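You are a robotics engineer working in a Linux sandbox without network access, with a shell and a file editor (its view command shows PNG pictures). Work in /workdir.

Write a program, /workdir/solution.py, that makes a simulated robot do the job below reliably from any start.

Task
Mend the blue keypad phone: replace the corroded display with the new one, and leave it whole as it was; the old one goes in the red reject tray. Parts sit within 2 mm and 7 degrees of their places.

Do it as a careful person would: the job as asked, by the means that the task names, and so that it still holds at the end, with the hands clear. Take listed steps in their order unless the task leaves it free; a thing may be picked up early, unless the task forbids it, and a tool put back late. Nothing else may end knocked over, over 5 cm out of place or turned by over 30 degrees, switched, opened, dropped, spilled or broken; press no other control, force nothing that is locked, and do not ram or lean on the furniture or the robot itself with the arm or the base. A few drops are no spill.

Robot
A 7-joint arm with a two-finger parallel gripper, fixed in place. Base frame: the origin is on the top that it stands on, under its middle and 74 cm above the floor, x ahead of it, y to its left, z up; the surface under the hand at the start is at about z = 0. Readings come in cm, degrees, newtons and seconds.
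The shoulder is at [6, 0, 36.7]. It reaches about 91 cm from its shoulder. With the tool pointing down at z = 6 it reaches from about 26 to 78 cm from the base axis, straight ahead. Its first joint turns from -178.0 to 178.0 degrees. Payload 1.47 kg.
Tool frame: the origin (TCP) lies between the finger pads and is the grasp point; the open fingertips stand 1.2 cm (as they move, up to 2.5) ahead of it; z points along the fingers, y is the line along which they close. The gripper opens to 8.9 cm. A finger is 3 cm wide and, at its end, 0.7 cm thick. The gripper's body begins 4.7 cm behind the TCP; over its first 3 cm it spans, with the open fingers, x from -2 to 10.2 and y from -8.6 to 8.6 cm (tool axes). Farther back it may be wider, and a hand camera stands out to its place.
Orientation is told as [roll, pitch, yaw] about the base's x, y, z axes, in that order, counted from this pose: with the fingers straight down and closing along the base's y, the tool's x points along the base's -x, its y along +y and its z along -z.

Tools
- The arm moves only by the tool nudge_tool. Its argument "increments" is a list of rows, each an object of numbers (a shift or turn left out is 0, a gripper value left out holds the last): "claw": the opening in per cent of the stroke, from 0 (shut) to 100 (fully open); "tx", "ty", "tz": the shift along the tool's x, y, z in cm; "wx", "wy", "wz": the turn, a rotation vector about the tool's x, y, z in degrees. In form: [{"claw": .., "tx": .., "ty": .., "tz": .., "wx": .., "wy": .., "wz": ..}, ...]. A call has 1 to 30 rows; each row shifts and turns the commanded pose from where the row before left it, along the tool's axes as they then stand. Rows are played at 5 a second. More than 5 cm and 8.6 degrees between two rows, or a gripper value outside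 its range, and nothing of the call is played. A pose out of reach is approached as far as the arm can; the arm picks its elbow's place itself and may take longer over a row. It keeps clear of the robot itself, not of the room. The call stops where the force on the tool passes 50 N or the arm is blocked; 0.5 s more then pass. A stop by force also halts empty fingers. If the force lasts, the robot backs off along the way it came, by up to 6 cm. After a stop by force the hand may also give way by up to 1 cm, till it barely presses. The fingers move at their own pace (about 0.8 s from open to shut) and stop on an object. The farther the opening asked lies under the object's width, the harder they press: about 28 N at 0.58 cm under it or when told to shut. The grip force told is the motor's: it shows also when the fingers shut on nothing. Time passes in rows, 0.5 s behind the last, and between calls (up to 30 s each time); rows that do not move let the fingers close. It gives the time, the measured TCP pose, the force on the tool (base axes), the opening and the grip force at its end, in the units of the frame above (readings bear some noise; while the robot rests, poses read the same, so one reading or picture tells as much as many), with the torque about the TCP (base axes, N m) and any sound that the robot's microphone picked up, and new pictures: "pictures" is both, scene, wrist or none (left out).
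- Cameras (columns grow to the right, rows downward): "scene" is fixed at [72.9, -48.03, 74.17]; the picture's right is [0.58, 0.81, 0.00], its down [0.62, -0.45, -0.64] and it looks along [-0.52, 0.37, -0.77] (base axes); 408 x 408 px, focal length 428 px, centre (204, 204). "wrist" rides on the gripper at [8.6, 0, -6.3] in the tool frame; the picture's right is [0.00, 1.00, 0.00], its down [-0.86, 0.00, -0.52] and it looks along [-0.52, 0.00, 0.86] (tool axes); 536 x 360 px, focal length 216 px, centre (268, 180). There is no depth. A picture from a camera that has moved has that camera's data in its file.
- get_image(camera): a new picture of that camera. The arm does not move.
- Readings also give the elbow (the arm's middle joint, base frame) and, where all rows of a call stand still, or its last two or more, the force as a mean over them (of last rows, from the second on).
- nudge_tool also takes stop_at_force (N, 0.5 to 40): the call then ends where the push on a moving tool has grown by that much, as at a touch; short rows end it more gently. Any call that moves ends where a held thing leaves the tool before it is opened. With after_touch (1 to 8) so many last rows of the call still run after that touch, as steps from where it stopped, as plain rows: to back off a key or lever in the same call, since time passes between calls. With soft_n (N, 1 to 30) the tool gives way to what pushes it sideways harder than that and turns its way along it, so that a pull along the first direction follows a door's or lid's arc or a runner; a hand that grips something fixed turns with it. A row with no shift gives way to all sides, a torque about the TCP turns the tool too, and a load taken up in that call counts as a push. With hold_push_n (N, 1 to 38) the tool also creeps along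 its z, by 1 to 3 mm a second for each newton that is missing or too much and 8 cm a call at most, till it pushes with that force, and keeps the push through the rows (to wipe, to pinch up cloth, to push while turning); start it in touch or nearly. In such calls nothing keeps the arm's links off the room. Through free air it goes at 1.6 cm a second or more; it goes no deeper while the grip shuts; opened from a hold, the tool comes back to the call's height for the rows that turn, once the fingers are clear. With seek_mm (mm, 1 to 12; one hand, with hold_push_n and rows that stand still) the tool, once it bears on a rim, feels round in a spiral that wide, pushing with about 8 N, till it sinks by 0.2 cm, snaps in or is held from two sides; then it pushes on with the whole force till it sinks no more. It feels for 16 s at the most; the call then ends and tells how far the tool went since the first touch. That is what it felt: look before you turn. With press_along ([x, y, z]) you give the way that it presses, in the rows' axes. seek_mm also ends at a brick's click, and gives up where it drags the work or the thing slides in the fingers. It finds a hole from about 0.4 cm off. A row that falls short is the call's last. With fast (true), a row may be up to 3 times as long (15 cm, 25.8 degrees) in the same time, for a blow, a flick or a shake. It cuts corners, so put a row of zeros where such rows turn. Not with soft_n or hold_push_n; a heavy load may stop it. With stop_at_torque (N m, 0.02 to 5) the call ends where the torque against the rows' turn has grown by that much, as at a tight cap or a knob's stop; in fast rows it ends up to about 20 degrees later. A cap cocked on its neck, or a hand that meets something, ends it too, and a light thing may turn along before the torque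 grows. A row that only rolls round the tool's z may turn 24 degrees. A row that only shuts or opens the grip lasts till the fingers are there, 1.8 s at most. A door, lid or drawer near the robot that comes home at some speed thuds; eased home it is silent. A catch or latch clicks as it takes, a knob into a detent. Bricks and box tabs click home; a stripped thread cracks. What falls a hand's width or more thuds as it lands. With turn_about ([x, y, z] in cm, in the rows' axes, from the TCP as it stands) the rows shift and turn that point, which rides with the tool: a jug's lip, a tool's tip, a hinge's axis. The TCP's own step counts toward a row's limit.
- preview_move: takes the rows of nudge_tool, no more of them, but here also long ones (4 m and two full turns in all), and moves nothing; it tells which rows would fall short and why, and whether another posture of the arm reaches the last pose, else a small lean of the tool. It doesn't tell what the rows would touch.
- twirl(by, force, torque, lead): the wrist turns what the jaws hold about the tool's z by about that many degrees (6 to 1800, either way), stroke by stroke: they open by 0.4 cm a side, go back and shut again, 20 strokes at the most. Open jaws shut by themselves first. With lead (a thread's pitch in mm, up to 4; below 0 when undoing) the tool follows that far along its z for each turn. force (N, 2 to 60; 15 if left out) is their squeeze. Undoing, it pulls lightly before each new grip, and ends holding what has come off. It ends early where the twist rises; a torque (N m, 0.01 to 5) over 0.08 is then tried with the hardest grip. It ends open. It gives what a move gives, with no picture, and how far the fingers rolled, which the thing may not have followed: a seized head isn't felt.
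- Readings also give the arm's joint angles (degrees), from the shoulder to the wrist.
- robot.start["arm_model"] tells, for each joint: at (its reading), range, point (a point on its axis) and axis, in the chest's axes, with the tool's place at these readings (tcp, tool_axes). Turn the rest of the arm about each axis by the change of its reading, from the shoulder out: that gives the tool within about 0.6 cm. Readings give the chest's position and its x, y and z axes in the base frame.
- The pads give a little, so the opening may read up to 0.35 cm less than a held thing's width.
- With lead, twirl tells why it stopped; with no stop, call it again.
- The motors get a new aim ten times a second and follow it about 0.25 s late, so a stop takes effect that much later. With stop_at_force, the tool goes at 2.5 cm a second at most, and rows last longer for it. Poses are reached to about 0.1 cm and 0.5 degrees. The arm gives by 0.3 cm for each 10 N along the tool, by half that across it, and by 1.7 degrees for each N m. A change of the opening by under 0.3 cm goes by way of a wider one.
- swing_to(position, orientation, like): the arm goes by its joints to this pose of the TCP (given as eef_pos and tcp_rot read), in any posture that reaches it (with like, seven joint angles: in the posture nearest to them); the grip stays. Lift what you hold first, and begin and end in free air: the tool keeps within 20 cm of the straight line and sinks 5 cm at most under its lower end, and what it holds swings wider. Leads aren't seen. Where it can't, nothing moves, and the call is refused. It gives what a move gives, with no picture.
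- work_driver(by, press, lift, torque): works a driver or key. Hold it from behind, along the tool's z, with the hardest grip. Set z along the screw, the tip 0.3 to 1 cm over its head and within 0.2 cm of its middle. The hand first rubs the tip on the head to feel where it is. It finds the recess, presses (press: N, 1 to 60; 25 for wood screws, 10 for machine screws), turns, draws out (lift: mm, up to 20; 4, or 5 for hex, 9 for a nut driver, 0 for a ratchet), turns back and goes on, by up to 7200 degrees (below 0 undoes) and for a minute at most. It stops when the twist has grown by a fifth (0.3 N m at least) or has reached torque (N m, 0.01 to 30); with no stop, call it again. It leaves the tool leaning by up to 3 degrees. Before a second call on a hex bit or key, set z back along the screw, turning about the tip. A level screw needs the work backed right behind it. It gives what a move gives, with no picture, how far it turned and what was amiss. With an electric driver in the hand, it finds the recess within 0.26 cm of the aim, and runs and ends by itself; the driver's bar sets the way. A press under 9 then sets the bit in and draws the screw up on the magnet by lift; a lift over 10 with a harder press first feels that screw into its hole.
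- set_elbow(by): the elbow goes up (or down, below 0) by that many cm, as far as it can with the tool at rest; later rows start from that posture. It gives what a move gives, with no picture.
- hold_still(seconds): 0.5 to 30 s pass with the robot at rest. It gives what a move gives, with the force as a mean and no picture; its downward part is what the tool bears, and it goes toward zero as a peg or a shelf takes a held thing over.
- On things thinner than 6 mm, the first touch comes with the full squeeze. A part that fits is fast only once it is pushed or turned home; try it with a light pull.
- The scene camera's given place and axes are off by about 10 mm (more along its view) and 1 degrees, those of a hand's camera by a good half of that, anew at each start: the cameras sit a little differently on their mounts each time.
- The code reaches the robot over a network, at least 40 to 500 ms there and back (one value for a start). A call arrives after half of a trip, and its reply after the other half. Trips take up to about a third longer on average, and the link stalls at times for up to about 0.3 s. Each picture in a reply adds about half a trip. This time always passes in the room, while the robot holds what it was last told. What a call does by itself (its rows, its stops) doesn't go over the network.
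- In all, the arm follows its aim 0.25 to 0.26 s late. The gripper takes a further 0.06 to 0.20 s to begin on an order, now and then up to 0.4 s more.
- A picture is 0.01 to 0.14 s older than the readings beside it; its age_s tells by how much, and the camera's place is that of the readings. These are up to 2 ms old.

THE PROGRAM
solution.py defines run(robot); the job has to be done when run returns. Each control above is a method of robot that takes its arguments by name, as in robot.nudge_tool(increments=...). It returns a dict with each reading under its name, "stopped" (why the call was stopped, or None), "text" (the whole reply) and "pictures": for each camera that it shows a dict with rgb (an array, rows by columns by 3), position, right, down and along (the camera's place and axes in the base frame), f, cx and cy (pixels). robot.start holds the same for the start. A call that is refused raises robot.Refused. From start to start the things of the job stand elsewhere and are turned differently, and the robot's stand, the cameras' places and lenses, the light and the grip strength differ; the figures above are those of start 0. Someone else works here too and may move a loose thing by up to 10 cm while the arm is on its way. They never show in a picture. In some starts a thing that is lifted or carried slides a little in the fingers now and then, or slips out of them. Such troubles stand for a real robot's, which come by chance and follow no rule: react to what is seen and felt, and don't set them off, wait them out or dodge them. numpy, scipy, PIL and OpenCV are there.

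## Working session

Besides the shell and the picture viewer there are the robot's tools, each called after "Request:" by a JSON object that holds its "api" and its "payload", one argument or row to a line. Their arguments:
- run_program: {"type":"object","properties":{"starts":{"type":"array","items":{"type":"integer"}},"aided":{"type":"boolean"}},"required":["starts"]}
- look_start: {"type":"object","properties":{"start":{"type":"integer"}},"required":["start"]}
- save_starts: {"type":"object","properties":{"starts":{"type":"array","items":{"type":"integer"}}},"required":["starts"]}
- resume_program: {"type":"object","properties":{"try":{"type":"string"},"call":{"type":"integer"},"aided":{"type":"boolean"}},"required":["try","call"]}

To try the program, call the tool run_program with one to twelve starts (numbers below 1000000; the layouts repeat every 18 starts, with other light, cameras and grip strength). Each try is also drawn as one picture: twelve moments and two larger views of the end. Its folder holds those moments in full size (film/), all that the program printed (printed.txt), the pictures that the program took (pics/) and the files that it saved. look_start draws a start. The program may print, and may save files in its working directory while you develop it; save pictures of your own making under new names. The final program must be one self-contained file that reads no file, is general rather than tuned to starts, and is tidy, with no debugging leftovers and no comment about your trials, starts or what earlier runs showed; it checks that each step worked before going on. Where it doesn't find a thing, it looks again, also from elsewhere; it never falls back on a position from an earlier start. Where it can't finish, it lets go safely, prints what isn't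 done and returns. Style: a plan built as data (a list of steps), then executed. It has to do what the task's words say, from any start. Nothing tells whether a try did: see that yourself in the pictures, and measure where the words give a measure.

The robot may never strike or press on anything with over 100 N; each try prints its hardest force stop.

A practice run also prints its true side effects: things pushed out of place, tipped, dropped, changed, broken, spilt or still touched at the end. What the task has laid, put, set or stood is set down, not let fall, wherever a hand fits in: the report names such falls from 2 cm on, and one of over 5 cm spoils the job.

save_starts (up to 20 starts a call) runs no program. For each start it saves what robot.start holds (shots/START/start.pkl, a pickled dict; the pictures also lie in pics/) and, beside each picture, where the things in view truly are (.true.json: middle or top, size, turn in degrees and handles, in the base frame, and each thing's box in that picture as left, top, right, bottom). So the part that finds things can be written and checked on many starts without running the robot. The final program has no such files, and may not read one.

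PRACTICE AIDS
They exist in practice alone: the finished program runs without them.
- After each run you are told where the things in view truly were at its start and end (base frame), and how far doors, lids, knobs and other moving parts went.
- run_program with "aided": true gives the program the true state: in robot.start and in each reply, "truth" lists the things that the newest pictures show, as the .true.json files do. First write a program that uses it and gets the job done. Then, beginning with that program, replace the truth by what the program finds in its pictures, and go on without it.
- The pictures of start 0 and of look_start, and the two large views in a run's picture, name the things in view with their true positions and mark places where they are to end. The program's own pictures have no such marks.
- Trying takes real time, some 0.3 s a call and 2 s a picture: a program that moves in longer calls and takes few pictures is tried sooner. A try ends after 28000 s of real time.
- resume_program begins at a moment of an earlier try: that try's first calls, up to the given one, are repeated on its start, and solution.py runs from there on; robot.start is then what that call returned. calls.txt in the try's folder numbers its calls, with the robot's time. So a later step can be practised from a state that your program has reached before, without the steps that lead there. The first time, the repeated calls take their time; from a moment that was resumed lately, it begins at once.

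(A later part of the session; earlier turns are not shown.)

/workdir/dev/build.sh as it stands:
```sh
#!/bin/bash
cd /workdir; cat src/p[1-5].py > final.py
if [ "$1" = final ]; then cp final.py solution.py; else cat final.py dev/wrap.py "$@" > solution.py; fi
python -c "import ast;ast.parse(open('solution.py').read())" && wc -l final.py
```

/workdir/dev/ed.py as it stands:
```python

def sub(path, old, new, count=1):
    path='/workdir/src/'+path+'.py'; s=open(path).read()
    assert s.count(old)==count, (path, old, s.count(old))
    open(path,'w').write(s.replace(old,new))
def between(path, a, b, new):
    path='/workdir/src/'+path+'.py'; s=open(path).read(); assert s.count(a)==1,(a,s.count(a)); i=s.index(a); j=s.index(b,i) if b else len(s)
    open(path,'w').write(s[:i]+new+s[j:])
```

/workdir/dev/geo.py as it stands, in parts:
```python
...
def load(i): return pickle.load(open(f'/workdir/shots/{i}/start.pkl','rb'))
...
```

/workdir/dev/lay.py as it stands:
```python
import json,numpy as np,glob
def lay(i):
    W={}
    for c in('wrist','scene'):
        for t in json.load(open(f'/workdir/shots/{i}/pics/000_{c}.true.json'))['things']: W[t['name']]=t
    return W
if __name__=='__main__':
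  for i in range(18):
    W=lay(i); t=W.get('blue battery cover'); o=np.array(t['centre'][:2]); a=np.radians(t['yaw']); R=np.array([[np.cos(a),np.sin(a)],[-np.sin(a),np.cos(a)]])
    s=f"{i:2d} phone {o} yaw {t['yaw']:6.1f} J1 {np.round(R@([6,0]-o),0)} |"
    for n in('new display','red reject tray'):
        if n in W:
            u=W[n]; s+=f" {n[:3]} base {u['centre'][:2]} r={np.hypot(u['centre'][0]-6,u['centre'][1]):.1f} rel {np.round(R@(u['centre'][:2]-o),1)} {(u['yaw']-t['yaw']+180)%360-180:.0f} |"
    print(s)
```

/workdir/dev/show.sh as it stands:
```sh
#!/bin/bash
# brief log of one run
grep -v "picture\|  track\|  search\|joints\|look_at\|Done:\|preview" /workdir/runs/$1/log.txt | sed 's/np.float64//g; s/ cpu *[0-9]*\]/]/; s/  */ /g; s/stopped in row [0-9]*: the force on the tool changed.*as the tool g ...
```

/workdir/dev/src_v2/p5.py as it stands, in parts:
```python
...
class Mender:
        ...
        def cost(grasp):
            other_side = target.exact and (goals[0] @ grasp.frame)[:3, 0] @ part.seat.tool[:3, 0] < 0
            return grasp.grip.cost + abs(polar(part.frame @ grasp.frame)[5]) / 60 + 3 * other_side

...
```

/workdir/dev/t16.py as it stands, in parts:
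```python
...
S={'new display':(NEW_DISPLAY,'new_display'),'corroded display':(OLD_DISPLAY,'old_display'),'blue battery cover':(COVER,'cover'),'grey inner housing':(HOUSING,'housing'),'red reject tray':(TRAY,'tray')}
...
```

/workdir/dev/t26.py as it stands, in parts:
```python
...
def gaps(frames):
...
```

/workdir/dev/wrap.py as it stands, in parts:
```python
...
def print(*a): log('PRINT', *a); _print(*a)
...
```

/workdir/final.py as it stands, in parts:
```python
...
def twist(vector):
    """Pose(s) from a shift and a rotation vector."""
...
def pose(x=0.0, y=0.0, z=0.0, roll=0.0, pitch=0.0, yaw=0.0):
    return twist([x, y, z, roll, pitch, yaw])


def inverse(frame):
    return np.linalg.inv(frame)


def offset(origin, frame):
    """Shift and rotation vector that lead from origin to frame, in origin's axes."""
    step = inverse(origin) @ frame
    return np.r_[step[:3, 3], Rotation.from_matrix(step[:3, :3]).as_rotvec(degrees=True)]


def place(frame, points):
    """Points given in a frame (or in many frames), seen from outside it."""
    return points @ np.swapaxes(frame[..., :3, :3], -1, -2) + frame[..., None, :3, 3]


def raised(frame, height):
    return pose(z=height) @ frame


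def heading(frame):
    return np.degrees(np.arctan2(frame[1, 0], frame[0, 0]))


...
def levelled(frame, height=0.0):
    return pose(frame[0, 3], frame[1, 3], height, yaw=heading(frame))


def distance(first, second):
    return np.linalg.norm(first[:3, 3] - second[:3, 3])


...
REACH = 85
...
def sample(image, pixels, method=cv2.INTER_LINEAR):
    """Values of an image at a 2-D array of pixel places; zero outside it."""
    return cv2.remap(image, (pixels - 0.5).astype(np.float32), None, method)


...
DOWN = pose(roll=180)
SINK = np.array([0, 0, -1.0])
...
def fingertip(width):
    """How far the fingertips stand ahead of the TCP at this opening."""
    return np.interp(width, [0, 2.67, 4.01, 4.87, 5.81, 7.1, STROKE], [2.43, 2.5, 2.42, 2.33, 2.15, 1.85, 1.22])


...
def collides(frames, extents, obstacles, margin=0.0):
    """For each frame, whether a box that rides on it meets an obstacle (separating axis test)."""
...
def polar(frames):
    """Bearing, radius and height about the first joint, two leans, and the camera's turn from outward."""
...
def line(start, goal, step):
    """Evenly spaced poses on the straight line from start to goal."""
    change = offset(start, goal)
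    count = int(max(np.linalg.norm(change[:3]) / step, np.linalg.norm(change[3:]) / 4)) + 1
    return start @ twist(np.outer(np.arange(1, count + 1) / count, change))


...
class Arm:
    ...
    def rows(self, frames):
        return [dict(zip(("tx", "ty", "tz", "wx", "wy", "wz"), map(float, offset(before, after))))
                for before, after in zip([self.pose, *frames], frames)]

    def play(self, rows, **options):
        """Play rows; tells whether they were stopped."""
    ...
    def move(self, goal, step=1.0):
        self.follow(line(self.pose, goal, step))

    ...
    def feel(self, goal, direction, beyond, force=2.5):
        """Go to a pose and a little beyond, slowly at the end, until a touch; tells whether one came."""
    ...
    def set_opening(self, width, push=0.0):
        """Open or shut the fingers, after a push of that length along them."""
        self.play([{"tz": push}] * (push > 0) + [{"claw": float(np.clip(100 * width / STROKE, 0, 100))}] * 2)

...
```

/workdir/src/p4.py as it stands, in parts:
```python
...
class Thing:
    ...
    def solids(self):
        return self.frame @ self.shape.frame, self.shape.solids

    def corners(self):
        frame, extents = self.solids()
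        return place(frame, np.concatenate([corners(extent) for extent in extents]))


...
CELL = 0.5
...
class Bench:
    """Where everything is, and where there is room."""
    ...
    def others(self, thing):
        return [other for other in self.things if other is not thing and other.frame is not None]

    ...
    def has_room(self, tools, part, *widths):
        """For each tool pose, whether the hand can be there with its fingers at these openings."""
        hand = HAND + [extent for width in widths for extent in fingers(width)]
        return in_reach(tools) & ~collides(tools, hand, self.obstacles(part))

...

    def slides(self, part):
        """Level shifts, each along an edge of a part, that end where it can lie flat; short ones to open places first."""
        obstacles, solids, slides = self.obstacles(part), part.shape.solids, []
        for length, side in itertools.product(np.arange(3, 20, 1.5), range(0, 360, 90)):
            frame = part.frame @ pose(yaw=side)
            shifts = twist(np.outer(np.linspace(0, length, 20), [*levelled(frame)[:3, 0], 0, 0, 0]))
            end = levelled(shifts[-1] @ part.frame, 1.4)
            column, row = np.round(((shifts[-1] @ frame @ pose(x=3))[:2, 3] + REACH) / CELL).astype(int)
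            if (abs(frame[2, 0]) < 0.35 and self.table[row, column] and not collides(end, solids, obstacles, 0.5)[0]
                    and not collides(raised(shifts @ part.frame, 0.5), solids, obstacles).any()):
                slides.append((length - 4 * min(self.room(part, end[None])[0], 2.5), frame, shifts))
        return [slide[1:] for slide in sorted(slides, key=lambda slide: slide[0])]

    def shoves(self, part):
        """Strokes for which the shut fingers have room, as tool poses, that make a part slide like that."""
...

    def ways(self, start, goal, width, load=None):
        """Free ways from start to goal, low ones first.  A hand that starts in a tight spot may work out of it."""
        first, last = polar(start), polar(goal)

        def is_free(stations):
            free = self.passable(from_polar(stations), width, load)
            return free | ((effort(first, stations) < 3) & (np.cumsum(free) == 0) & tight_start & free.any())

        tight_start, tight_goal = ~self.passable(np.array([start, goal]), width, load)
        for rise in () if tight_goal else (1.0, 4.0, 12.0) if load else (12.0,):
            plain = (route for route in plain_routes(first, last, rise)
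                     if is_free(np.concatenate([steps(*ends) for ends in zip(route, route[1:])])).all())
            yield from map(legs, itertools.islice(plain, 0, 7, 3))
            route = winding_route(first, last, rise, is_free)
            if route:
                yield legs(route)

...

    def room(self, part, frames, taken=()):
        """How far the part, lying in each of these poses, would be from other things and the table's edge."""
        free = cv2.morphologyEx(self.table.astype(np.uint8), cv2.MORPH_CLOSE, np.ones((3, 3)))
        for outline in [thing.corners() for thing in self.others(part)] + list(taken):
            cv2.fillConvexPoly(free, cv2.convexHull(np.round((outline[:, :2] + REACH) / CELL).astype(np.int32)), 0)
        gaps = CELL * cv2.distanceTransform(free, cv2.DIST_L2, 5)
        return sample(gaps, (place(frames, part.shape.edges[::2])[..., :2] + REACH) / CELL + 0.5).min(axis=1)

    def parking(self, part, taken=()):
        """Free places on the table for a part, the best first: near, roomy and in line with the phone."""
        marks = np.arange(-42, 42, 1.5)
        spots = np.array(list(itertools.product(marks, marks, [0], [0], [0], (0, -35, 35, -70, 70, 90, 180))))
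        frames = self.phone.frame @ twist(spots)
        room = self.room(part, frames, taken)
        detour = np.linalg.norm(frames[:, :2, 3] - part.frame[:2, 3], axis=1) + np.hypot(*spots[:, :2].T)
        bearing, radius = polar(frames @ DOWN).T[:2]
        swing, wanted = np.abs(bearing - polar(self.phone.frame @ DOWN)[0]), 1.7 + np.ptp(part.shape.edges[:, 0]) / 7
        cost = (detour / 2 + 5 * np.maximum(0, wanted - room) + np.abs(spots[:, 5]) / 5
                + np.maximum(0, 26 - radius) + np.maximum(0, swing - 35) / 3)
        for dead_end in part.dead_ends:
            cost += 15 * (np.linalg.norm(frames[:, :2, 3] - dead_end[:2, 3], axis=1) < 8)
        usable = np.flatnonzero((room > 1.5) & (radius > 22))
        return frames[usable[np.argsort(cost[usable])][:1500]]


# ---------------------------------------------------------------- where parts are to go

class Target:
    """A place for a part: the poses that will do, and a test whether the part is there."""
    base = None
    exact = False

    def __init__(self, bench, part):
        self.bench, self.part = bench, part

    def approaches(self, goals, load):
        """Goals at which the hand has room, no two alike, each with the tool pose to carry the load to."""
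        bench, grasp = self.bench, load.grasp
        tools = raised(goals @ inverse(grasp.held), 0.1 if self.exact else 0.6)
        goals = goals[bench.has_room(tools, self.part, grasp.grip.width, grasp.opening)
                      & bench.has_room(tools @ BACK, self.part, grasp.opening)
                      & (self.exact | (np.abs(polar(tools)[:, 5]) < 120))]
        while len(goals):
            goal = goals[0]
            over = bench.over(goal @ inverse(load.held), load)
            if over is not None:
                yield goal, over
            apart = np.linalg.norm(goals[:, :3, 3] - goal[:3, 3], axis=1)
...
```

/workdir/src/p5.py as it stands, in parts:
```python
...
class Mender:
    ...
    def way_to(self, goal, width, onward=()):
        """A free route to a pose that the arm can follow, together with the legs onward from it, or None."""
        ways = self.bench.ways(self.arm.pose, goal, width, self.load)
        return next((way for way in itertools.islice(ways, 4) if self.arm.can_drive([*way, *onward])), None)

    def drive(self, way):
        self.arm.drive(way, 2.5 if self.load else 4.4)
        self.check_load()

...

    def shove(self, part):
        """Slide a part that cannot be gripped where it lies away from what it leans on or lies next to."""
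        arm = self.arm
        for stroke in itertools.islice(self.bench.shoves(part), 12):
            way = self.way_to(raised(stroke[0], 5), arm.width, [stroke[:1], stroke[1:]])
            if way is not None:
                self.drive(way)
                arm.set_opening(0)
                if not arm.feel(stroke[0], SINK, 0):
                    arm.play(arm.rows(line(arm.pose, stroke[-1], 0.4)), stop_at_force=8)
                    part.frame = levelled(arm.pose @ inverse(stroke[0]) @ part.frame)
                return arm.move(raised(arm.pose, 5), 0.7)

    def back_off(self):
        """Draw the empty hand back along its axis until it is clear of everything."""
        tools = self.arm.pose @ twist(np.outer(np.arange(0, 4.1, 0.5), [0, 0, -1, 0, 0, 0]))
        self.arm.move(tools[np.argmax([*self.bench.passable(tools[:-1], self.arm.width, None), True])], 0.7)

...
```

Request:
{"api": "run_program", "payload": {
  "starts": [0,11,16],
  "aided": true
}}

```text
start 0: the program ran to its end; ended at 182 s after 149 calls; force stops 0; side effects: none; picture: runs/048_start0/film.png
truly, at the start (base frame, cm): new display middle [54.2, -9.5, 1.6], turned 17.0 degrees; phone fascia middle [35.0, -10.0, 2.2], turned 0.0 degrees; grey inner housing middle [35.0, -10.0, 2.7], turned 0.0 degrees; blue battery cover middle [35.0, -10.0, 3.7], turned 0.0 degrees; tray top [16.5, -15.5, 0.4], turned -7.0 degrees; red reject tray middle [16.5, -15.5, 1.0], turned -7.0 degrees; small parts board middle [54.2, -9.5, 0.7], turned 17.0 degrees; leaflet middle [36.0, 11.2, 13.3], turned 0.0 degrees
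truly, at the end (base frame, cm): new display middle [54.2, -9.5, 1.6], turned 17.0 degrees; purple keypad-phone battery middle [36.8, -10.0, 3.6], turned 0.0 degrees; grey inner housing middle [35.0, -10.0, 2.7], turned 0.0 degrees; blue battery cover middle [33.8, -15.6, 1.3], turned -2.0 degrees; tray top [16.5, -15.5, 0.4], turned -7.0 degrees; leaflet middle [36.0, 11.2, 13.3], turned 0.0 degrees; red reject tray middle [16.5, -15.5, 1.0], turned -7.0 degrees; small parts board middle [54.2, -9.5, 0.7], turned 17.0 degrees
Done: find the phone.
Done: measure the phone and the room around it.
Done: find the new display.
Done: find the reject tray.
DROPPED cover (-1.3, np.float64(-3.0), 4.0, 1)
Trying again: there is no way to take hold of the battery cover.
Trying again: there is no way to take hold of the battery cover.
Trying again: there is no way to take hold of the battery cover.
Trying again: there is no way to take hold of the battery cover.
Trying again: there is no way to take hold of the battery cover.
FAILED there is no way to take hold of the battery cover
Stopped: there is no way to take hold of the battery cover.
Not done: drops cover; drops housing; drops board.

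start 11: the program ran to its end; ended at 294 s after 238 calls; force stops 0; side effects: none; picture: runs/048_start11/film.png
truly, at the start (base frame, cm): new display middle [12.7, -55.8, 1.6], turned -54.0 degrees; phone fascia middle [10.0, -35.0, 2.2], turned -90.0 degrees; grey inner housing middle [10.0, -35.0, 2.7], turned -90.0 degrees; blue battery cover middle [10.0, -35.0, 3.7], turned -90.0 degrees; tray top [12.3, -18.6, 0.4], turned -115.0 degrees; red reject tray middle [12.3, -18.6, 1.0], turned -115.0 degrees; small parts board middle [12.7, -55.8, 0.7], turned -54.0 degrees; leaflet middle [32.2, -36.1, 13.3], turned -90.0 degrees
truly, at the end (base frame, cm): new display middle [12.7, -55.8, 1.6], turned -54.0 degrees; purple keypad-phone battery middle [10.0, -36.8, 3.6], turned -90.0 degrees; phone fascia middle [10.0, -35.0, 2.2], turned -90.0 degrees; grey inner housing middle [10.0, -35.0, 2.7], turned -90.0 degrees; blue battery cover middle [14.3, -38.1, 2.1], turned -95.0 degrees; tray top [12.4, -18.6, 0.4], turned -115.0 degrees; leaflet middle [32.2, -36.1, 13.3], turned -90.0 degrees; red reject tray middle [12.4, -18.6, 1.0], turned -115.0 degrees; small parts board middle [12.7, -55.8, 0.7], turned -54.0 degrees
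Done: find the phone.
Done: measure the phone and the room around it.
Done: find the new display.
Done: find the reject tray.
DROPPED cover (-8.8, np.float64(3.2), 4.0, 10)
RECOVERED
DROPPED cover (-7.1, np.float64(3.8), 4.0, 8)
RECOVERED
Trying again: the part is no longer between the fingers.
Trying again: there is no way to take hold of the battery cover.
Trying again: there is no way to take hold of the battery cover.
Trying again: there is no way to take hold of the battery cover.
Trying again: there is no way to take hold of the battery cover.
Trying again: there is no way to take hold of the battery cover.
FAILED there is no way to take hold of the battery cover
Stopped: there is no way to take hold of the battery cover.
Not done: drops cover; drops housing; drops board.

start 16: the program ran to its end; ended at 224 s after 188 calls; force stops 0; side effects: none; picture: runs/048_start16/film.png
truly, at the start (base frame, cm): new display middle [56.5, 7.8, 1.6], turned -32.0 degrees; phone fascia middle [35.0, 10.0, 2.2], turned 0.0 degrees; grey inner housing middle [35.0, 10.0, 2.7], turned 0.0 degrees; blue battery cover middle [35.0, 10.0, 3.7], turned 0.0 degrees; tray top [16.5, 14.2, 0.4], turned 15.0 degrees; leaflet middle [35.0, 32.4, 13.3], turned 0.0 degrees; small parts board middle [56.5, 7.8, 0.7], turned -32.0 degrees; red reject tray middle [16.5, 14.2, 1.0], turned 15.0 degrees
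truly, at the end (base frame, cm): new display middle [56.5, 7.8, 1.6], turned -32.0 degrees; purple keypad-phone battery middle [36.8, 10.0, 3.6], turned 0.0 degrees; grey inner housing middle [35.0, 10.0, 2.7], turned 0.0 degrees; blue battery cover middle [33.4, 5.5, 2.0], turned -5.0 degrees; tray top [16.5, 14.2, 0.4], turned 15.0 degrees; leaflet middle [35.0, 32.4, 13.3], turned 0.0 degrees; small parts board middle [56.5, 7.8, 0.7], turned -32.0 degrees; red reject tray middle [16.5, 14.2, 1.0], turned 15.0 degrees
Done: find the phone.
Done: measure the phone and the room around it.
Done: find the new display.
Done: find the reject tray.
DROPPED cover (6.9, np.float64(-4.2), 4.0, -11)
RECOVERED
DROPPED cover (-1.2, np.float64(-2.7), 4.0, -10)
Trying again: there is no way to take hold of the battery cover.
Trying again: there is no way to take hold of the battery cover.
Trying again: there is no way to take hold of the battery cover.
Trying again: there is no way to take hold of the battery cover.
Trying again: there is no way to take hold of the battery cover.
FAILED there is no way to take hold of the battery cover
Stopped: there is no way to take hold of the battery cover.
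Not done: drops cover; drops housing; drops board.
```

```bash
cd /workdir && for s in 0 11 16; do echo == $s; dev/show.sh 048_start$s 230 | grep -v "swing\|ELBOW\|feel\|reach_in\|opening" | sed -n 4,60p | grep "noted\|shove\|DROP\|choose" | head -24; done
```

```text
== 0
[ 74 c 46] choose battery cover Here ((5.6, 0.1, 0, 0.0, False, 0, 0, False, 0.0), 6.6, 'psi 20', 'Here')
[ 79 c 50] noted battery cover (0.09 0.06 3.30 yaw -0.3 tilt 0.0) TRUE (0.03 0.06 3.30 yaw -0.4 tilt 0)
[ 96 c 63] PRINT DROPPED cover (-1.3, (-3.0), 4.0, 1)
[ 104 c 69] noted battery cover (-1.19 -5.36 0.95 yaw -2.5 tilt 20.4) TRUE (-1.21 -5.53 0.00 yaw -2.4 tilt 20)
[ 104 c 69] choose battery cover OnTable None
[ 109 c 71] choose battery cover OnTable None
[ 109 c 71] shove (-1.19 -5.36 0.95 yaw -2.5 tilt 20.4) []
[ 109 c 71] shoved to (-1.19 -5.36 0.95 yaw -2.5 tilt 20.4)
[ 118 c 78] noted battery cover (-1.20 -5.38 0.94 yaw -2.4 tilt 20.2) TRUE (-1.21 -5.53 0.00 yaw -2.4 tilt 20)
[ 118 c 78] choose battery cover OnTable None
[ 123 c 80] choose battery cover OnTable None
[ 123 c 80] shove (-1.20 -5.38 0.94 yaw -2.4 tilt 20.2) []
[ 123 c 80] shoved to (-1.20 -5.38 0.94 yaw -2.4 tilt 20.2)
[ 131 c 87] noted battery cover (-1.17 -5.38 0.93 yaw -2.4 tilt 19.9) TRUE (-1.21 -5.53 0.00 yaw -2.4 tilt 20)
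[ 131 c 87] choose battery cover OnTable None
[ 137 c 89] choose battery cover OnTable None
[ 137 c 89] shove (-1.17 -5.38 0.93 yaw -2.4 tilt 19.9) []
[ 137 c 89] shoved to (-1.17 -5.38 0.93 yaw -2.4 tilt 19.9)
[ 145 c 96] noted battery cover (-1.20 -5.37 0.94 yaw -2.4 tilt 20.3) TRUE (-1.21 -5.53 0.00 yaw -2.4 tilt 20)
[ 145 c 96] choose battery cover OnTable None
[ 151 c 98] choose battery cover OnTable None
[ 151 c 98] shove (-1.20 -5.37 0.94 yaw -2.4 tilt 20.3) []
[ 151 c 98] shoved to (-1.20 -5.37 0.94 yaw -2.4 tilt 20.3)
[ 160 c105] noted battery cover (-1.19 -5.36 0.95 yaw -2.4 tilt 20.3) TRUE (-1.21 -5.53 0.00 yaw -2.4 tilt 20)
== 11
[ 53 c 33] choose battery cover Here ((5.6, 0.1, 0, 0.0, False, 0, 0, False, 0.0), 6.6, 'psi -7', 'Here')
[ 56 c 36] noted battery cover (0.15 0.01 3.30 yaw 0.0 tilt 0.0) TRUE (-0.04 -0.08 3.30 yaw 0.1 tilt 0)
[ 70 c 46] PRINT DROPPED cover (-8.8, (3.2), 4.0, 10)
[ 79 c 53] noted battery cover (-9.24 2.82 2.59 yaw 20.9 tilt 13.2) TRUE (-9.34 2.71 1.00 yaw 21.1 tilt 13)
[ 83 c 54] choose battery cover OnTable ((5.6, 0.1, 1.2, 0.0, False, 0, 0, False, 1.2), 6.6, 'psi 4', 'OnTable')
[ 88 c 58] noted battery cover (-9.06 2.92 2.66 yaw 20.8 tilt 12.3) TRUE (-9.34 2.71 1.00 yaw 21.1 tilt 13)
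[ 110 c 70] noted battery cover (16.36 -10.39 0.00 yaw -1.1 tilt 0.0) TRUE (16.08 -10.45 0.00 yaw -0.9 tilt 0)
[ 110 c 70] choose battery cover Here ((5.6, 0.1, 0, 0.0, False, 0, 0, False, 0.0), 6.6, 'psi 6', 'Here')
[ 113 c 73] noted battery cover (16.25 -10.39 0.00 yaw -1.2 tilt 0.0) TRUE (16.08 -10.45 0.00 yaw -0.9 tilt 0)
[ 130 c 84] PRINT DROPPED cover (-7.1, (3.8), 4.0, 8)
[ 142 c 93] noted battery cover (-6.73 5.20 1.48 yaw 16.2 tilt 14.7) TRUE (-6.75 5.21 -0.10 yaw 16.1 tilt 16)
[ 148 c 94] choose battery cover OnTable ((5.6, 0.1, -2.5, 0.0, False, 0, 0, False, 2.5), 6.6, 'psi -1', 'OnTable')
[ 152 c 98] noted battery cover (-6.74 5.24 1.47 yaw 15.9 tilt 14.5) TRUE (-6.75 5.21 -0.10 yaw 16.1 tilt 16)
[ 175 c110] noted battery cover (16.57 -10.34 0.00 yaw -0.3 tilt 0.0) TRUE (16.48 -10.45 0.00 yaw 0.1 tilt 0)
[ 175 c110] choose battery cover Here ((5.6, 0.1, 0, 0.0, False, 0, 0, False, 0.0), 6.6, 'psi 7', 'Here')
[ 178 c113] noted battery cover (16.68 -10.34 0.00 yaw -0.2 tilt 0.0) TRUE (16.48 -10.45 0.00 yaw 0.1 tilt 0)
[ 204 c132] noted battery cover (3.01 3.90 1.60 yaw -5.4 tilt 34.2) TRUE (3.06 4.23 -0.10 yaw -4.9 tilt 42)
[ 204 c132] choose battery cover Here None
[ 204 c132] NO GRASP FOR DROP
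[ 204 c132] choose battery cover OnTable None
[ 211 c135] choose battery cover OnTable None
[ 211 c135] shove (3.01 3.90 1.60 yaw -5.4 tilt 34.2) []
[ 211 c135] shoved to (3.01 3.90 1.60 yaw -5.4 tilt 34.2)
[ 220 c143] noted battery cover (2.99 4.06 1.83 yaw -5.2 tilt 41.6) TRUE (3.06 4.23 -0.10 yaw -4.9 tilt 42)
== 16
[ 56 c 35] choose battery cover Here ((5.6, 0.1, 0, 0.0, False, 0, 0, False, 0.0), 6.6, 'psi -19', 'Here')
[ 59 c 38] noted battery cover (0.10 0.04 3.30 yaw -0.1 tilt 0.0) TRUE (0.07 0.02 3.30 yaw 0.0 tilt 0)
[ 75 c 51] PRINT DROPPED cover (6.9, (-4.2), 4.0, -11)
[ 84 c 58] noted battery cover (6.49 -5.32 0.91 yaw 5.3 tilt 20.6) TRUE (6.58 -5.38 0.00 yaw 5.0 tilt 20)
[ 88 c 59] choose battery cover OnTable ((5.6, 0.4, 2.5, 0.0, False, 0, 0, False, 3.5), 6.6, 'psi -1', 'OnTable')
[ 93 c 63] noted battery cover (6.74 -5.32 0.98 yaw 5.6 tilt 20.7) TRUE (6.58 -5.38 0.00 yaw 5.0 tilt 20)
[ 111 c 73] noted battery cover (16.38 -13.43 0.00 yaw -0.8 tilt 0.0) TRUE (16.38 -13.38 0.00 yaw -1.0 tilt 0)
[ 111 c 73] choose battery cover Here ((5.6, 0.1, 0, 0.0, False, 0, 0, False, 0.0), 6.6, 'psi 4', 'Here')
[ 113 c 76] noted battery cover (16.44 -13.43 0.00 yaw -0.8 tilt 0.0) TRUE (16.38 -13.38 0.00 yaw -1.0 tilt 0)
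[ 128 c 86] PRINT DROPPED cover (-1.2, (-2.7), 4.0, -10)
[ 137 c 93] noted battery cover (-1.59 -4.27 1.74 yaw -5.5 tilt 38.2) TRUE (-1.52 -4.48 -0.10 yaw -5.0 tilt 38)
[ 137 c 93] choose battery cover OnTable None
[ 143 c 96] choose battery cover OnTable None
[ 143 c 96] shove (-1.59 -4.27 1.74 yaw -5.5 tilt 38.2) []
[ 143 c 96] shoved to (-1.59 -4.27 1.74 yaw -5.5 tilt 38.2)
[ 152 c103] noted battery cover (-1.56 -4.28 1.74 yaw -5.5 tilt 38.1) TRUE (-1.52 -4.48 -0.10 yaw -5.0 tilt 38)
[ 152 c103] choose battery cover OnTable None
[ 158 c105] choose battery cover OnTable None
[ 158 c105] shove (-1.56 -4.28 1.74 yaw -5.5 tilt 38.1) []
[ 158 c105] shoved to (-1.56 -4.28 1.74 yaw -5.5 tilt 38.1)
[ 167 c113] noted battery cover (-1.58 -4.29 1.71 yaw -5.5 tilt 38.2) TRUE (-1.52 -4.48 -0.10 yaw -5.0 tilt 38)
[ 167 c113] choose battery cover OnTable None
[ 174 c116] choose battery cover OnTable None
[ 174 c116] shove (-1.58 -4.29 1.71 yaw -5.5 tilt 38.2) []
```

```bash
cd /workdir/dev && cat > t33.py <<'EOF'
from vt import *
def bench_from(f, seated=('inner housing','circuit board','corroded display')):
    d=pickle.load(open(f,'rb')); b=Bench()
    for t in b.things: t.frame=d['things'][t.name]
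    loc=place(inverse(b.phone.frame),b.cells.reshape(-1,3)).reshape(*b.table.shape,3)
    b.table=(loc[...,1]>-20.5)&(loc[...,1]<11.5)&(np.abs(loc[...,0])<40)
    return b
if __name__=='__main__':
  for r,n in (('048_start0',78),('048_start11',143),('048_start16',103),('047_start124',81)):
    fs=sorted(glob.glob(f'/workdir/runs/{r}/*.pkl')); f=[x for x in fs if int(x[-7:-4])>=n][0]
    b=bench_from(f); part=b.cover; P=inverse(b.phone.frame)
    print(r,offset(b.phone.frame,part.frame))
    t=time.time(); S=b.slides(part); print('  slides',[(round(heading(P@f)),round(np.linalg.norm(s[-1][:3,3]),1)) for f,s in S],time.time()-t)
    t=time.time(); S=list(itertools.islice(b.shoves(part),12)); print('  shoves',len(S),time.time()-t)
    for s in S[:4]: print('     ',(P@s[0])[:3,3],(P@s[-1])[:3,3],polar(s[0])[5].round())
    obstacles=b.obstacles(part)
    for side in (0,180):
        frame=part.frame@pose(yaw=side); shifts = twist(np.outer(np.linspace(0, 15, 16), [*levelled(frame)[:3, 0], 0, 0, 0]))
        print('   ',side,collides(raised(shifts@part.frame,.5),part.shape.solids,obstacles)*1, np.array([collides(levelled(s@part.frame,1.4),part.shape.solids,obstacles,.5)[0] for s in shifts])*1)
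EOF
python t33.py
```

```text
048_start0 [-1.19 -5.36  0.95 20.37 -0.65 -2.42]
  slides [] 0.03383922576904297
  shoves 0 0.03214716911315918
    0 [1 1 1 1 0 0 0 0 0 0 0 0 0 0 0 0] [1 1 1 1 1 1 1 1 1 1 1 1 1 1 1 0]
    180 [1 1 1 1 1 1 1 1 1 1 1 1 1 1 1 1] [1 1 1 1 1 1 1 1 1 1 1 1 1 1 1 1]
048_start11 [  3.01   3.9    1.6  -34.1    2.4   -5.  ]
  slides [] 0.029592037200927734
  shoves 0 0.029704809188842773
    0 [1 1 1 1 1 1 1 1 1 1 1 1 1 1 1 1] [1 1 1 1 1 1 1 1 1 1 1 1 1 1 1 1]
    180 [1 1 1 1 1 1 1 1 1 1 1 1 1 1 1 1] [1 1 1 1 1 1 1 1 1 1 1 1 1 1 1 1]
048_start16 [-1.59 -4.27  1.74 38.15 -1.09 -5.57]
  slides [] 0.023328542709350586
  shoves 0 0.02317214012145996
    0 [1 1 0 0 0 0 0 0 0 0 0 0 0 0 0 0] [1 1 1 1 1 1 1 1 1 1 1 1 1 1 1 1]
    180 [1 1 1 1 1 1 1 1 1 1 1 0 0 0 0 0] [1 1 1 1 1 1 1 1 1 1 1 1 1 1 1 1]
047_start124 [ 8.96 -3.41  1.84 41.77  2.95  8.22]
  slides [] 0.027350902557373047
  shoves 0 0.023001670837402344
    0 [0 0 0 0 1 1 1 1 1 1 1 1 1 1 1 1] [1 1 1 1 1 1 1 1 1 1 1 1 1 1 1 1]
    180 [0 0 0 0 0 0 0 0 0 0 0 0 0 0 0 0] [1 1 1 1 1 1 1 1 1 1 1 1 1 1 1 1]
```

```bash
cd /workdir/dev && cat > /tmp/e.py <<'EOF'
from ed import *
between('p4', '''    def slides(self, part):''', '''    def ways(self, start''', '')
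between('p4', '''    def room(self, part, frames, taken=()):''', '''    def parking(self''', '''    def gaps(self, part, points, taken=()):
        """How far each of these rows of points is from the table's edge and from things other than the part."""
        free = cv2.morphologyEx(self.table.astype(np.uint8), cv2.MORPH_CLOSE, np.ones((3, 3)))
        for outline in [thing.corners() for thing in self.others(part)] + list(taken):
            cv2.fillConvexPoly(free, cv2.convexHull(np.round((outline[:, :2] + REACH) / CELL).astype(np.int32)), 0)
        return sample(CELL * cv2.distanceTransform(free, cv2.DIST_L2, 5), (points[..., :2] + REACH) / CELL + 0.5)

    def room(self, part, frames, taken=()):
        """The least gap around the part if it lay in each of these poses."""
        return self.gaps(part, place(frames, part.shape.edges[::2]), taken).min(axis=1)

''')
sub('p4', '''        return frames[usable[np.argsort(cost[usable])][:1500]]
''', '''        return frames[usable[np.argsort(cost[usable])][:1500]]

    def slides(self, part):
        """Ways for a part to slide, each as its frame turned to face that way and the shifts; the most open first."""
        core, slides = part.shape.solids[:1] + [(0.7, -0.7), (0.7, -0.7), (0, 0)], []
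        for side, length in itertools.product(range(0, 360, 90), (3.5, 6)):
            facing = part.frame @ pose(yaw=side)
            shifts = twist(np.outer(np.linspace(0, length, 10), [*levelled(facing)[:3, 0], 0, 0, 0]))
            end = shifts[-1] @ part.frame
            stays_up = self.gaps(part, end[None, None, :3, 3]).min() > 1 or distance(end, self.phone.frame) < 11
            if stays_up and not collides(raised(shifts[3:] @ part.frame, 0.6), core, self.obstacles(part)).any():
                slides.append((-np.minimum(self.gaps(part, place(end[None], part.shape.edges)), 3).mean(), facing, shifts))
        return [slide[1:] for slide in sorted(slides, key=lambda slide: slide[0])]

    def shoves(self, part):
        """Strokes of the shut fingers, as tool poses, that have room and make a part slide."""
        for facing, shifts in self.slides(part):
            rear, flank, _ = np.abs(place(inverse(facing) @ part.frame, part.shape.edges)).max(axis=0)
            for aside, depth, (turn, gap) in itertools.product((0, -0.4, 0.4, -0.8, 0.8), (0.6, 0.1),
                                                               ((90, 1.4), (-90, 1.4), (0, 2), (180, 2))):
                spot = facing @ pose(-rear, aside * flank)
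                start = levelled(spot, max(spot[2, 3] - depth, 0.15) + fingertip(0)) @ pose(-gap, yaw=turn) @ DOWN
                if self.has_room(start[None], None, 0)[0] and self.has_room(shifts @ start, part, 0).all():
                    yield shifts @ start
''')
between('p5', '''    def shove(self, part):''', '''    def back_off''', '''    def shove(self, part):
        """Slide a part that cannot be gripped where it lies away from what it leans on or lies next to."""
        arm = self.arm
        for stroke in itertools.islice(self.bench.shoves(part), 12):
            way = self.way_to(raised(stroke[0], 5), arm.width, [stroke[:1], stroke[1:]])
            if way is not None:
                self.drive(way)
                arm.set_opening(0)
                if arm.feel(stroke[0], SINK, 0):
                    arm.move(raised(arm.pose, 0.2))
                arm.play(arm.rows(line(arm.pose, stroke[-1] @ inverse(stroke[0]) @ arm.pose, 0.3)), stop_at_force=6)
                return arm.move(raised(arm.pose, 5), 0.7)

''')
EOF
PYTHONPATH=. python /tmp/e.py; awk 'length>120' ../src/*.py; sed -i '/obstacles=b.obstacles(part)/,$d' t33.py; python t33.py
```

```text
                slides.append((-np.minimum(self.gaps(part, place(end[None], part.shape.edges)), 3).mean(), facing, shifts))
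048_start0 [-1.19 -5.36  0.95 20.37 -0.65 -2.42]
  slides [(-92, np.float64(6.0)), (-92, np.float64(3.5)), (-2, np.float64(6.0)), (178, np.float64(3.5)), (-2, np.float64(3.5))] 0.03859353065490723
  shoves 12 0.2802600860595703
      [-8.68 -5.04  3.26] [-2.69 -5.3   3.26] 125.0
      [-8.68 -5.04  3.26] [-2.69 -5.3   3.26] -55.0
      [-9.28 -5.01  3.26] [-3.29 -5.27  3.26] 35.0
      [-9.28 -5.01  3.26] [-3.29 -5.27  3.26] -145.0
048_start11 [  3.01   3.9    1.6  -34.1    2.4   -5.  ]
  slides [(85, np.float64(3.5))] 0.03458213806152344
  shoves 4 0.13156700134277344
      [ 7.51 -0.78  4.88] [7.8  2.71 4.88] 81.0
      [ 7.51 -0.78  4.88] [7.8  2.71 4.88] -99.0
      [ 7.51 -0.78  5.38] [7.8  2.71 5.38] 81.0
      [ 7.51 -0.78  5.38] [7.8  2.71 5.38] -99.0
048_start16 [-1.59 -4.27  1.74 38.15 -1.09 -5.57]
  slides [(-96, np.float64(6.0)), (-96, np.float64(3.5)), (-6, np.float64(6.0)), (174, np.float64(3.5)), (-6, np.float64(3.5))] 0.03656768798828125
  shoves 12 0.1770186424255371
      [-3.64 -0.54  5.77] [-4.28 -6.5   5.77] -27.0
      [-3.64 -0.54  5.77] [-4.28 -6.5   5.77] 153.0
      [-3.58  0.06  5.77] [-4.22 -5.9   5.77] -118.0
      [-3.58  0.06  5.77] [-4.22 -5.9   5.77] 62.0
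047_start124 [ 8.96 -3.41  1.84 41.77  2.95  8.22]
  slides [(-81, np.float64(6.0)), (-81, np.float64(3.5)), (9, np.float64(3.5)), (-171, np.float64(3.5)), (-171, np.float64(6.0))] 0.03999137878417969
  shoves 12 0.11997652053833008
      [ 8.44 -0.04  5.48] [ 9.35 -5.97  5.48] -7.0
      [8.35 0.55 5.48] [ 9.26 -5.38  5.48] -98.0
      [8.35 0.55 5.48] [ 9.26 -5.38  5.48] 82.0
      [ 8.44 -0.04  5.98] [ 9.35 -5.97  5.98] -7.0
```

```bash
cd /workdir/dev && cat > /tmp/e.py <<'EOF'
from ed import *
sub('p4', '''                slides.append((-np.minimum(self.gaps(part, place(end[None], part.shape.edges)), 3).mean(), facing, shifts))
        return [slide[1:] for slide in sorted(slides, key=lambda slide: slide[0])]
''', '''                openness = np.minimum(self.gaps(part, place(end[None], part.shape.edges)), 3).mean()
                slides.append((openness, facing, shifts))
        return [slide[1:] for slide in sorted(slides, key=lambda slide: -slide[0])]
''')
EOF
PYTHONPATH=. python /tmp/e.py; sed -i "s/_wrap(Mender, 'shove'.*/_wrap(Mender, 'shove', lambda r, m, p: log('  shove ended at', PF(m.arm.pose)), lambda m, p: log('  shove', PF(p.frame), [(PF(f), np.linalg.norm(s[-1][:3, 3])) for f, s in m.bench.slides(p)[:3]]))/" wrap.py; cd ..; dev/build.sh dev/drop.py
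```

```text
1638 final.py
```

Request:
{"api": "run_program", "payload": {
  "starts": [0,11,16],
  "aided": true
}}

```text
start 0: the program ran to its end; ended at 392 s after 275 calls; force stops 0; side effects: none; picture: runs/049_start0/film.png
truly, at the start (base frame, cm): new display middle [54.2, -9.5, 1.6], turned 17.0 degrees; phone fascia middle [35.0, -10.0, 2.2], turned 0.0 degrees; grey inner housing middle [35.0, -10.0, 2.7], turned 0.0 degrees; blue battery cover middle [35.0, -10.0, 3.7], turned 0.0 degrees; tray top [16.5, -15.5, 0.4], turned -7.0 degrees; red reject tray middle [16.5, -15.5, 1.0], turned -7.0 degrees; small parts board middle [54.2, -9.5, 0.7], turned 17.0 degrees; leaflet middle [36.0, 11.2, 13.3], turned 0.0 degrees
truly, at the end (base frame, cm): new display middle [54.2, -9.5, 1.6], turned 17.0 degrees; purple keypad-phone battery middle [36.8, -10.0, 3.6], turned 0.0 degrees; phone fascia middle [35.0, -10.0, 2.2], turned 0.0 degrees; grey inner housing middle [35.0, -10.0, 2.7], turned 0.0 degrees; blue battery cover middle [16.6, -4.7, 0.4], turned 3.0 degrees; tray top [16.5, -15.5, 0.4], turned -7.0 degrees; leaflet middle [36.0, 11.2, 13.3], turned 0.0 degrees; red reject tray middle [16.5, -15.5, 1.0], turned -7.0 degrees; small parts board middle [54.2, -9.5, 0.7], turned 17.0 degrees
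Done: find the phone.
Done: measure the phone and the room around it.
Done: find the new display.
Done: find the reject tray.
DROPPED cover (-1.3, np.float64(-3.0), 4.0, 1)
Trying again: there is no way to take hold of the battery cover.
RECOVERED
DROPPED cover (-6.8, np.float64(4.1), 4.0, -1)
Trying again: there is no way to take hold of the battery cover.
Trying again: there is no way to take hold of the battery cover.
Trying again: there is no way to take hold of the battery cover.
Trying again: the hand did not get where it was sent.
Trying again: there is no way to take hold of the battery cover.
FAILED there is no way to take hold of the battery cover
Stopped: there is no way to take hold of the battery cover.
Not done: drops cover; drops housing; drops board.

start 11: the program ran to its end; ended at 393 s after 280 calls; force stops 0; side effects: none; picture: runs/049_start11/film.png
truly, at the start (base frame, cm): new display middle [12.7, -55.8, 1.6], turned -54.0 degrees; phone fascia middle [10.0, -35.0, 2.2], turned -90.0 degrees; grey inner housing middle [10.0, -35.0, 2.7], turned -90.0 degrees; blue battery cover middle [10.0, -35.0, 3.7], turned -90.0 degrees; tray top [12.3, -18.6, 0.4], turned -115.0 degrees; red reject tray middle [12.3, -18.6, 1.0], turned -115.0 degrees; small parts board middle [12.7, -55.8, 0.7], turned -54.0 degrees; leaflet middle [32.2, -36.1, 13.3], turned -90.0 degrees
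truly, at the end (base frame, cm): new display middle [12.7, -55.6, 1.6], turned -53.0 degrees; purple keypad-phone battery middle [10.0, -36.8, 3.6], turned -90.0 degrees; phone fascia middle [10.0, -35.0, 2.2], turned -90.0 degrees; grey inner housing middle [10.0, -35.0, 2.7], turned -90.0 degrees; blue battery cover middle [18.4, -49.3, 0.4], turned -86.0 degrees; tray top [12.3, -18.6, 0.4], turned -115.0 degrees; leaflet middle [32.2, -36.1, 13.3], turned -90.0 degrees; small parts board middle [12.7, -55.6, 0.7], turned -53.0 degrees; red reject tray middle [12.3, -18.6, 1.0], turned -115.0 degrees
Done: find the phone.
Done: measure the phone and the room around it.
Done: find the new display.
Done: find the reject tray.
DROPPED cover (-8.8, np.float64(3.2), 4.0, 10)
RECOVERED
DROPPED cover (-7.1, np.float64(3.8), 4.0, 8)
RECOVERED
DROPPED cover (3.4, np.float64(4.0), 4.0, -5)
Trying again: there is no way to take hold of the battery cover.
Trying again: there is no way to take hold of the battery cover.
Trying again: there is no way to take hold of the battery cover.
Trying again: there is no way to take hold of the battery cover.
Trying again: there is no way to take hold of the battery cover.
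FAILED there is no way to take hold of the battery cover
Stopped: there is no way to take hold of the battery cover.
Not done: drops cover; drops housing; drops board.

start 16: the program ran to its end; ended at 455 s after 341 calls; force stops 0; side effects: none; picture: runs/049_start16/film.png
truly, at the start (base frame, cm): new display middle [56.5, 7.8, 1.6], turned -32.0 degrees; phone fascia middle [35.0, 10.0, 2.2], turned 0.0 degrees; grey inner housing middle [35.0, 10.0, 2.7], turned 0.0 degrees; blue battery cover middle [35.0, 10.0, 3.7], turned 0.0 degrees; tray top [16.5, 14.2, 0.4], turned 15.0 degrees; leaflet middle [35.0, 32.4, 13.3], turned 0.0 degrees; small parts board middle [56.5, 7.8, 0.7], turned -32.0 degrees; red reject tray middle [16.5, 14.2, 1.0], turned 15.0 degrees
truly, at the end (base frame, cm): new display middle [56.5, 7.8, 1.6], turned -32.0 degrees; purple keypad-phone battery middle [36.8, 10.0, 3.6], turned 0.0 degrees; phone fascia middle [35.0, 10.0, 2.2], turned 0.0 degrees; grey inner housing middle [35.0, 10.0, 2.7], turned 0.0 degrees; blue battery cover middle [29.6, 16.7, 0.9], turned -5.0 degrees; tray top [16.5, 14.2, 0.4], turned 15.0 degrees; leaflet middle [35.0, 32.4, 13.3], turned 0.0 degrees; red reject tray middle [16.5, 14.2, 1.0], turned 15.0 degrees; small parts board middle [56.5, 7.8, 0.7], turned -32.0 degrees
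Done: find the phone.
Done: measure the phone and the room around it.
Done: find the new display.
Done: find the reject tray.
DROPPED cover (6.9, np.float64(-4.2), 4.0, -11)
Trying again: there is no way to take hold of the battery cover.
RECOVERED
DROPPED cover (-1.2, np.float64(-2.7), 4.0, -10)
RECOVERED
DROPPED cover (-1.3, np.float64(-3.6), 4.0, 1)
Trying again: there is no way to take hold of the battery cover.
RECOVERED
DROPPED cover (-5.4, np.float64(3.8), 4.0, 5)
Trying again: there is no way to take hold of the battery cover.
Trying again: there is no way to take hold of the battery cover.
Trying again: there is no way to take hold of the battery cover.
Trying again: there is no way to take hold of the battery cover.
Trying again: there is no way to take hold of the battery cover.
FAILED there is no way to take hold of the battery cover
Stopped: there is no way to take hold of the battery cover.
Not done: drops cover; drops housing; drops board.
```

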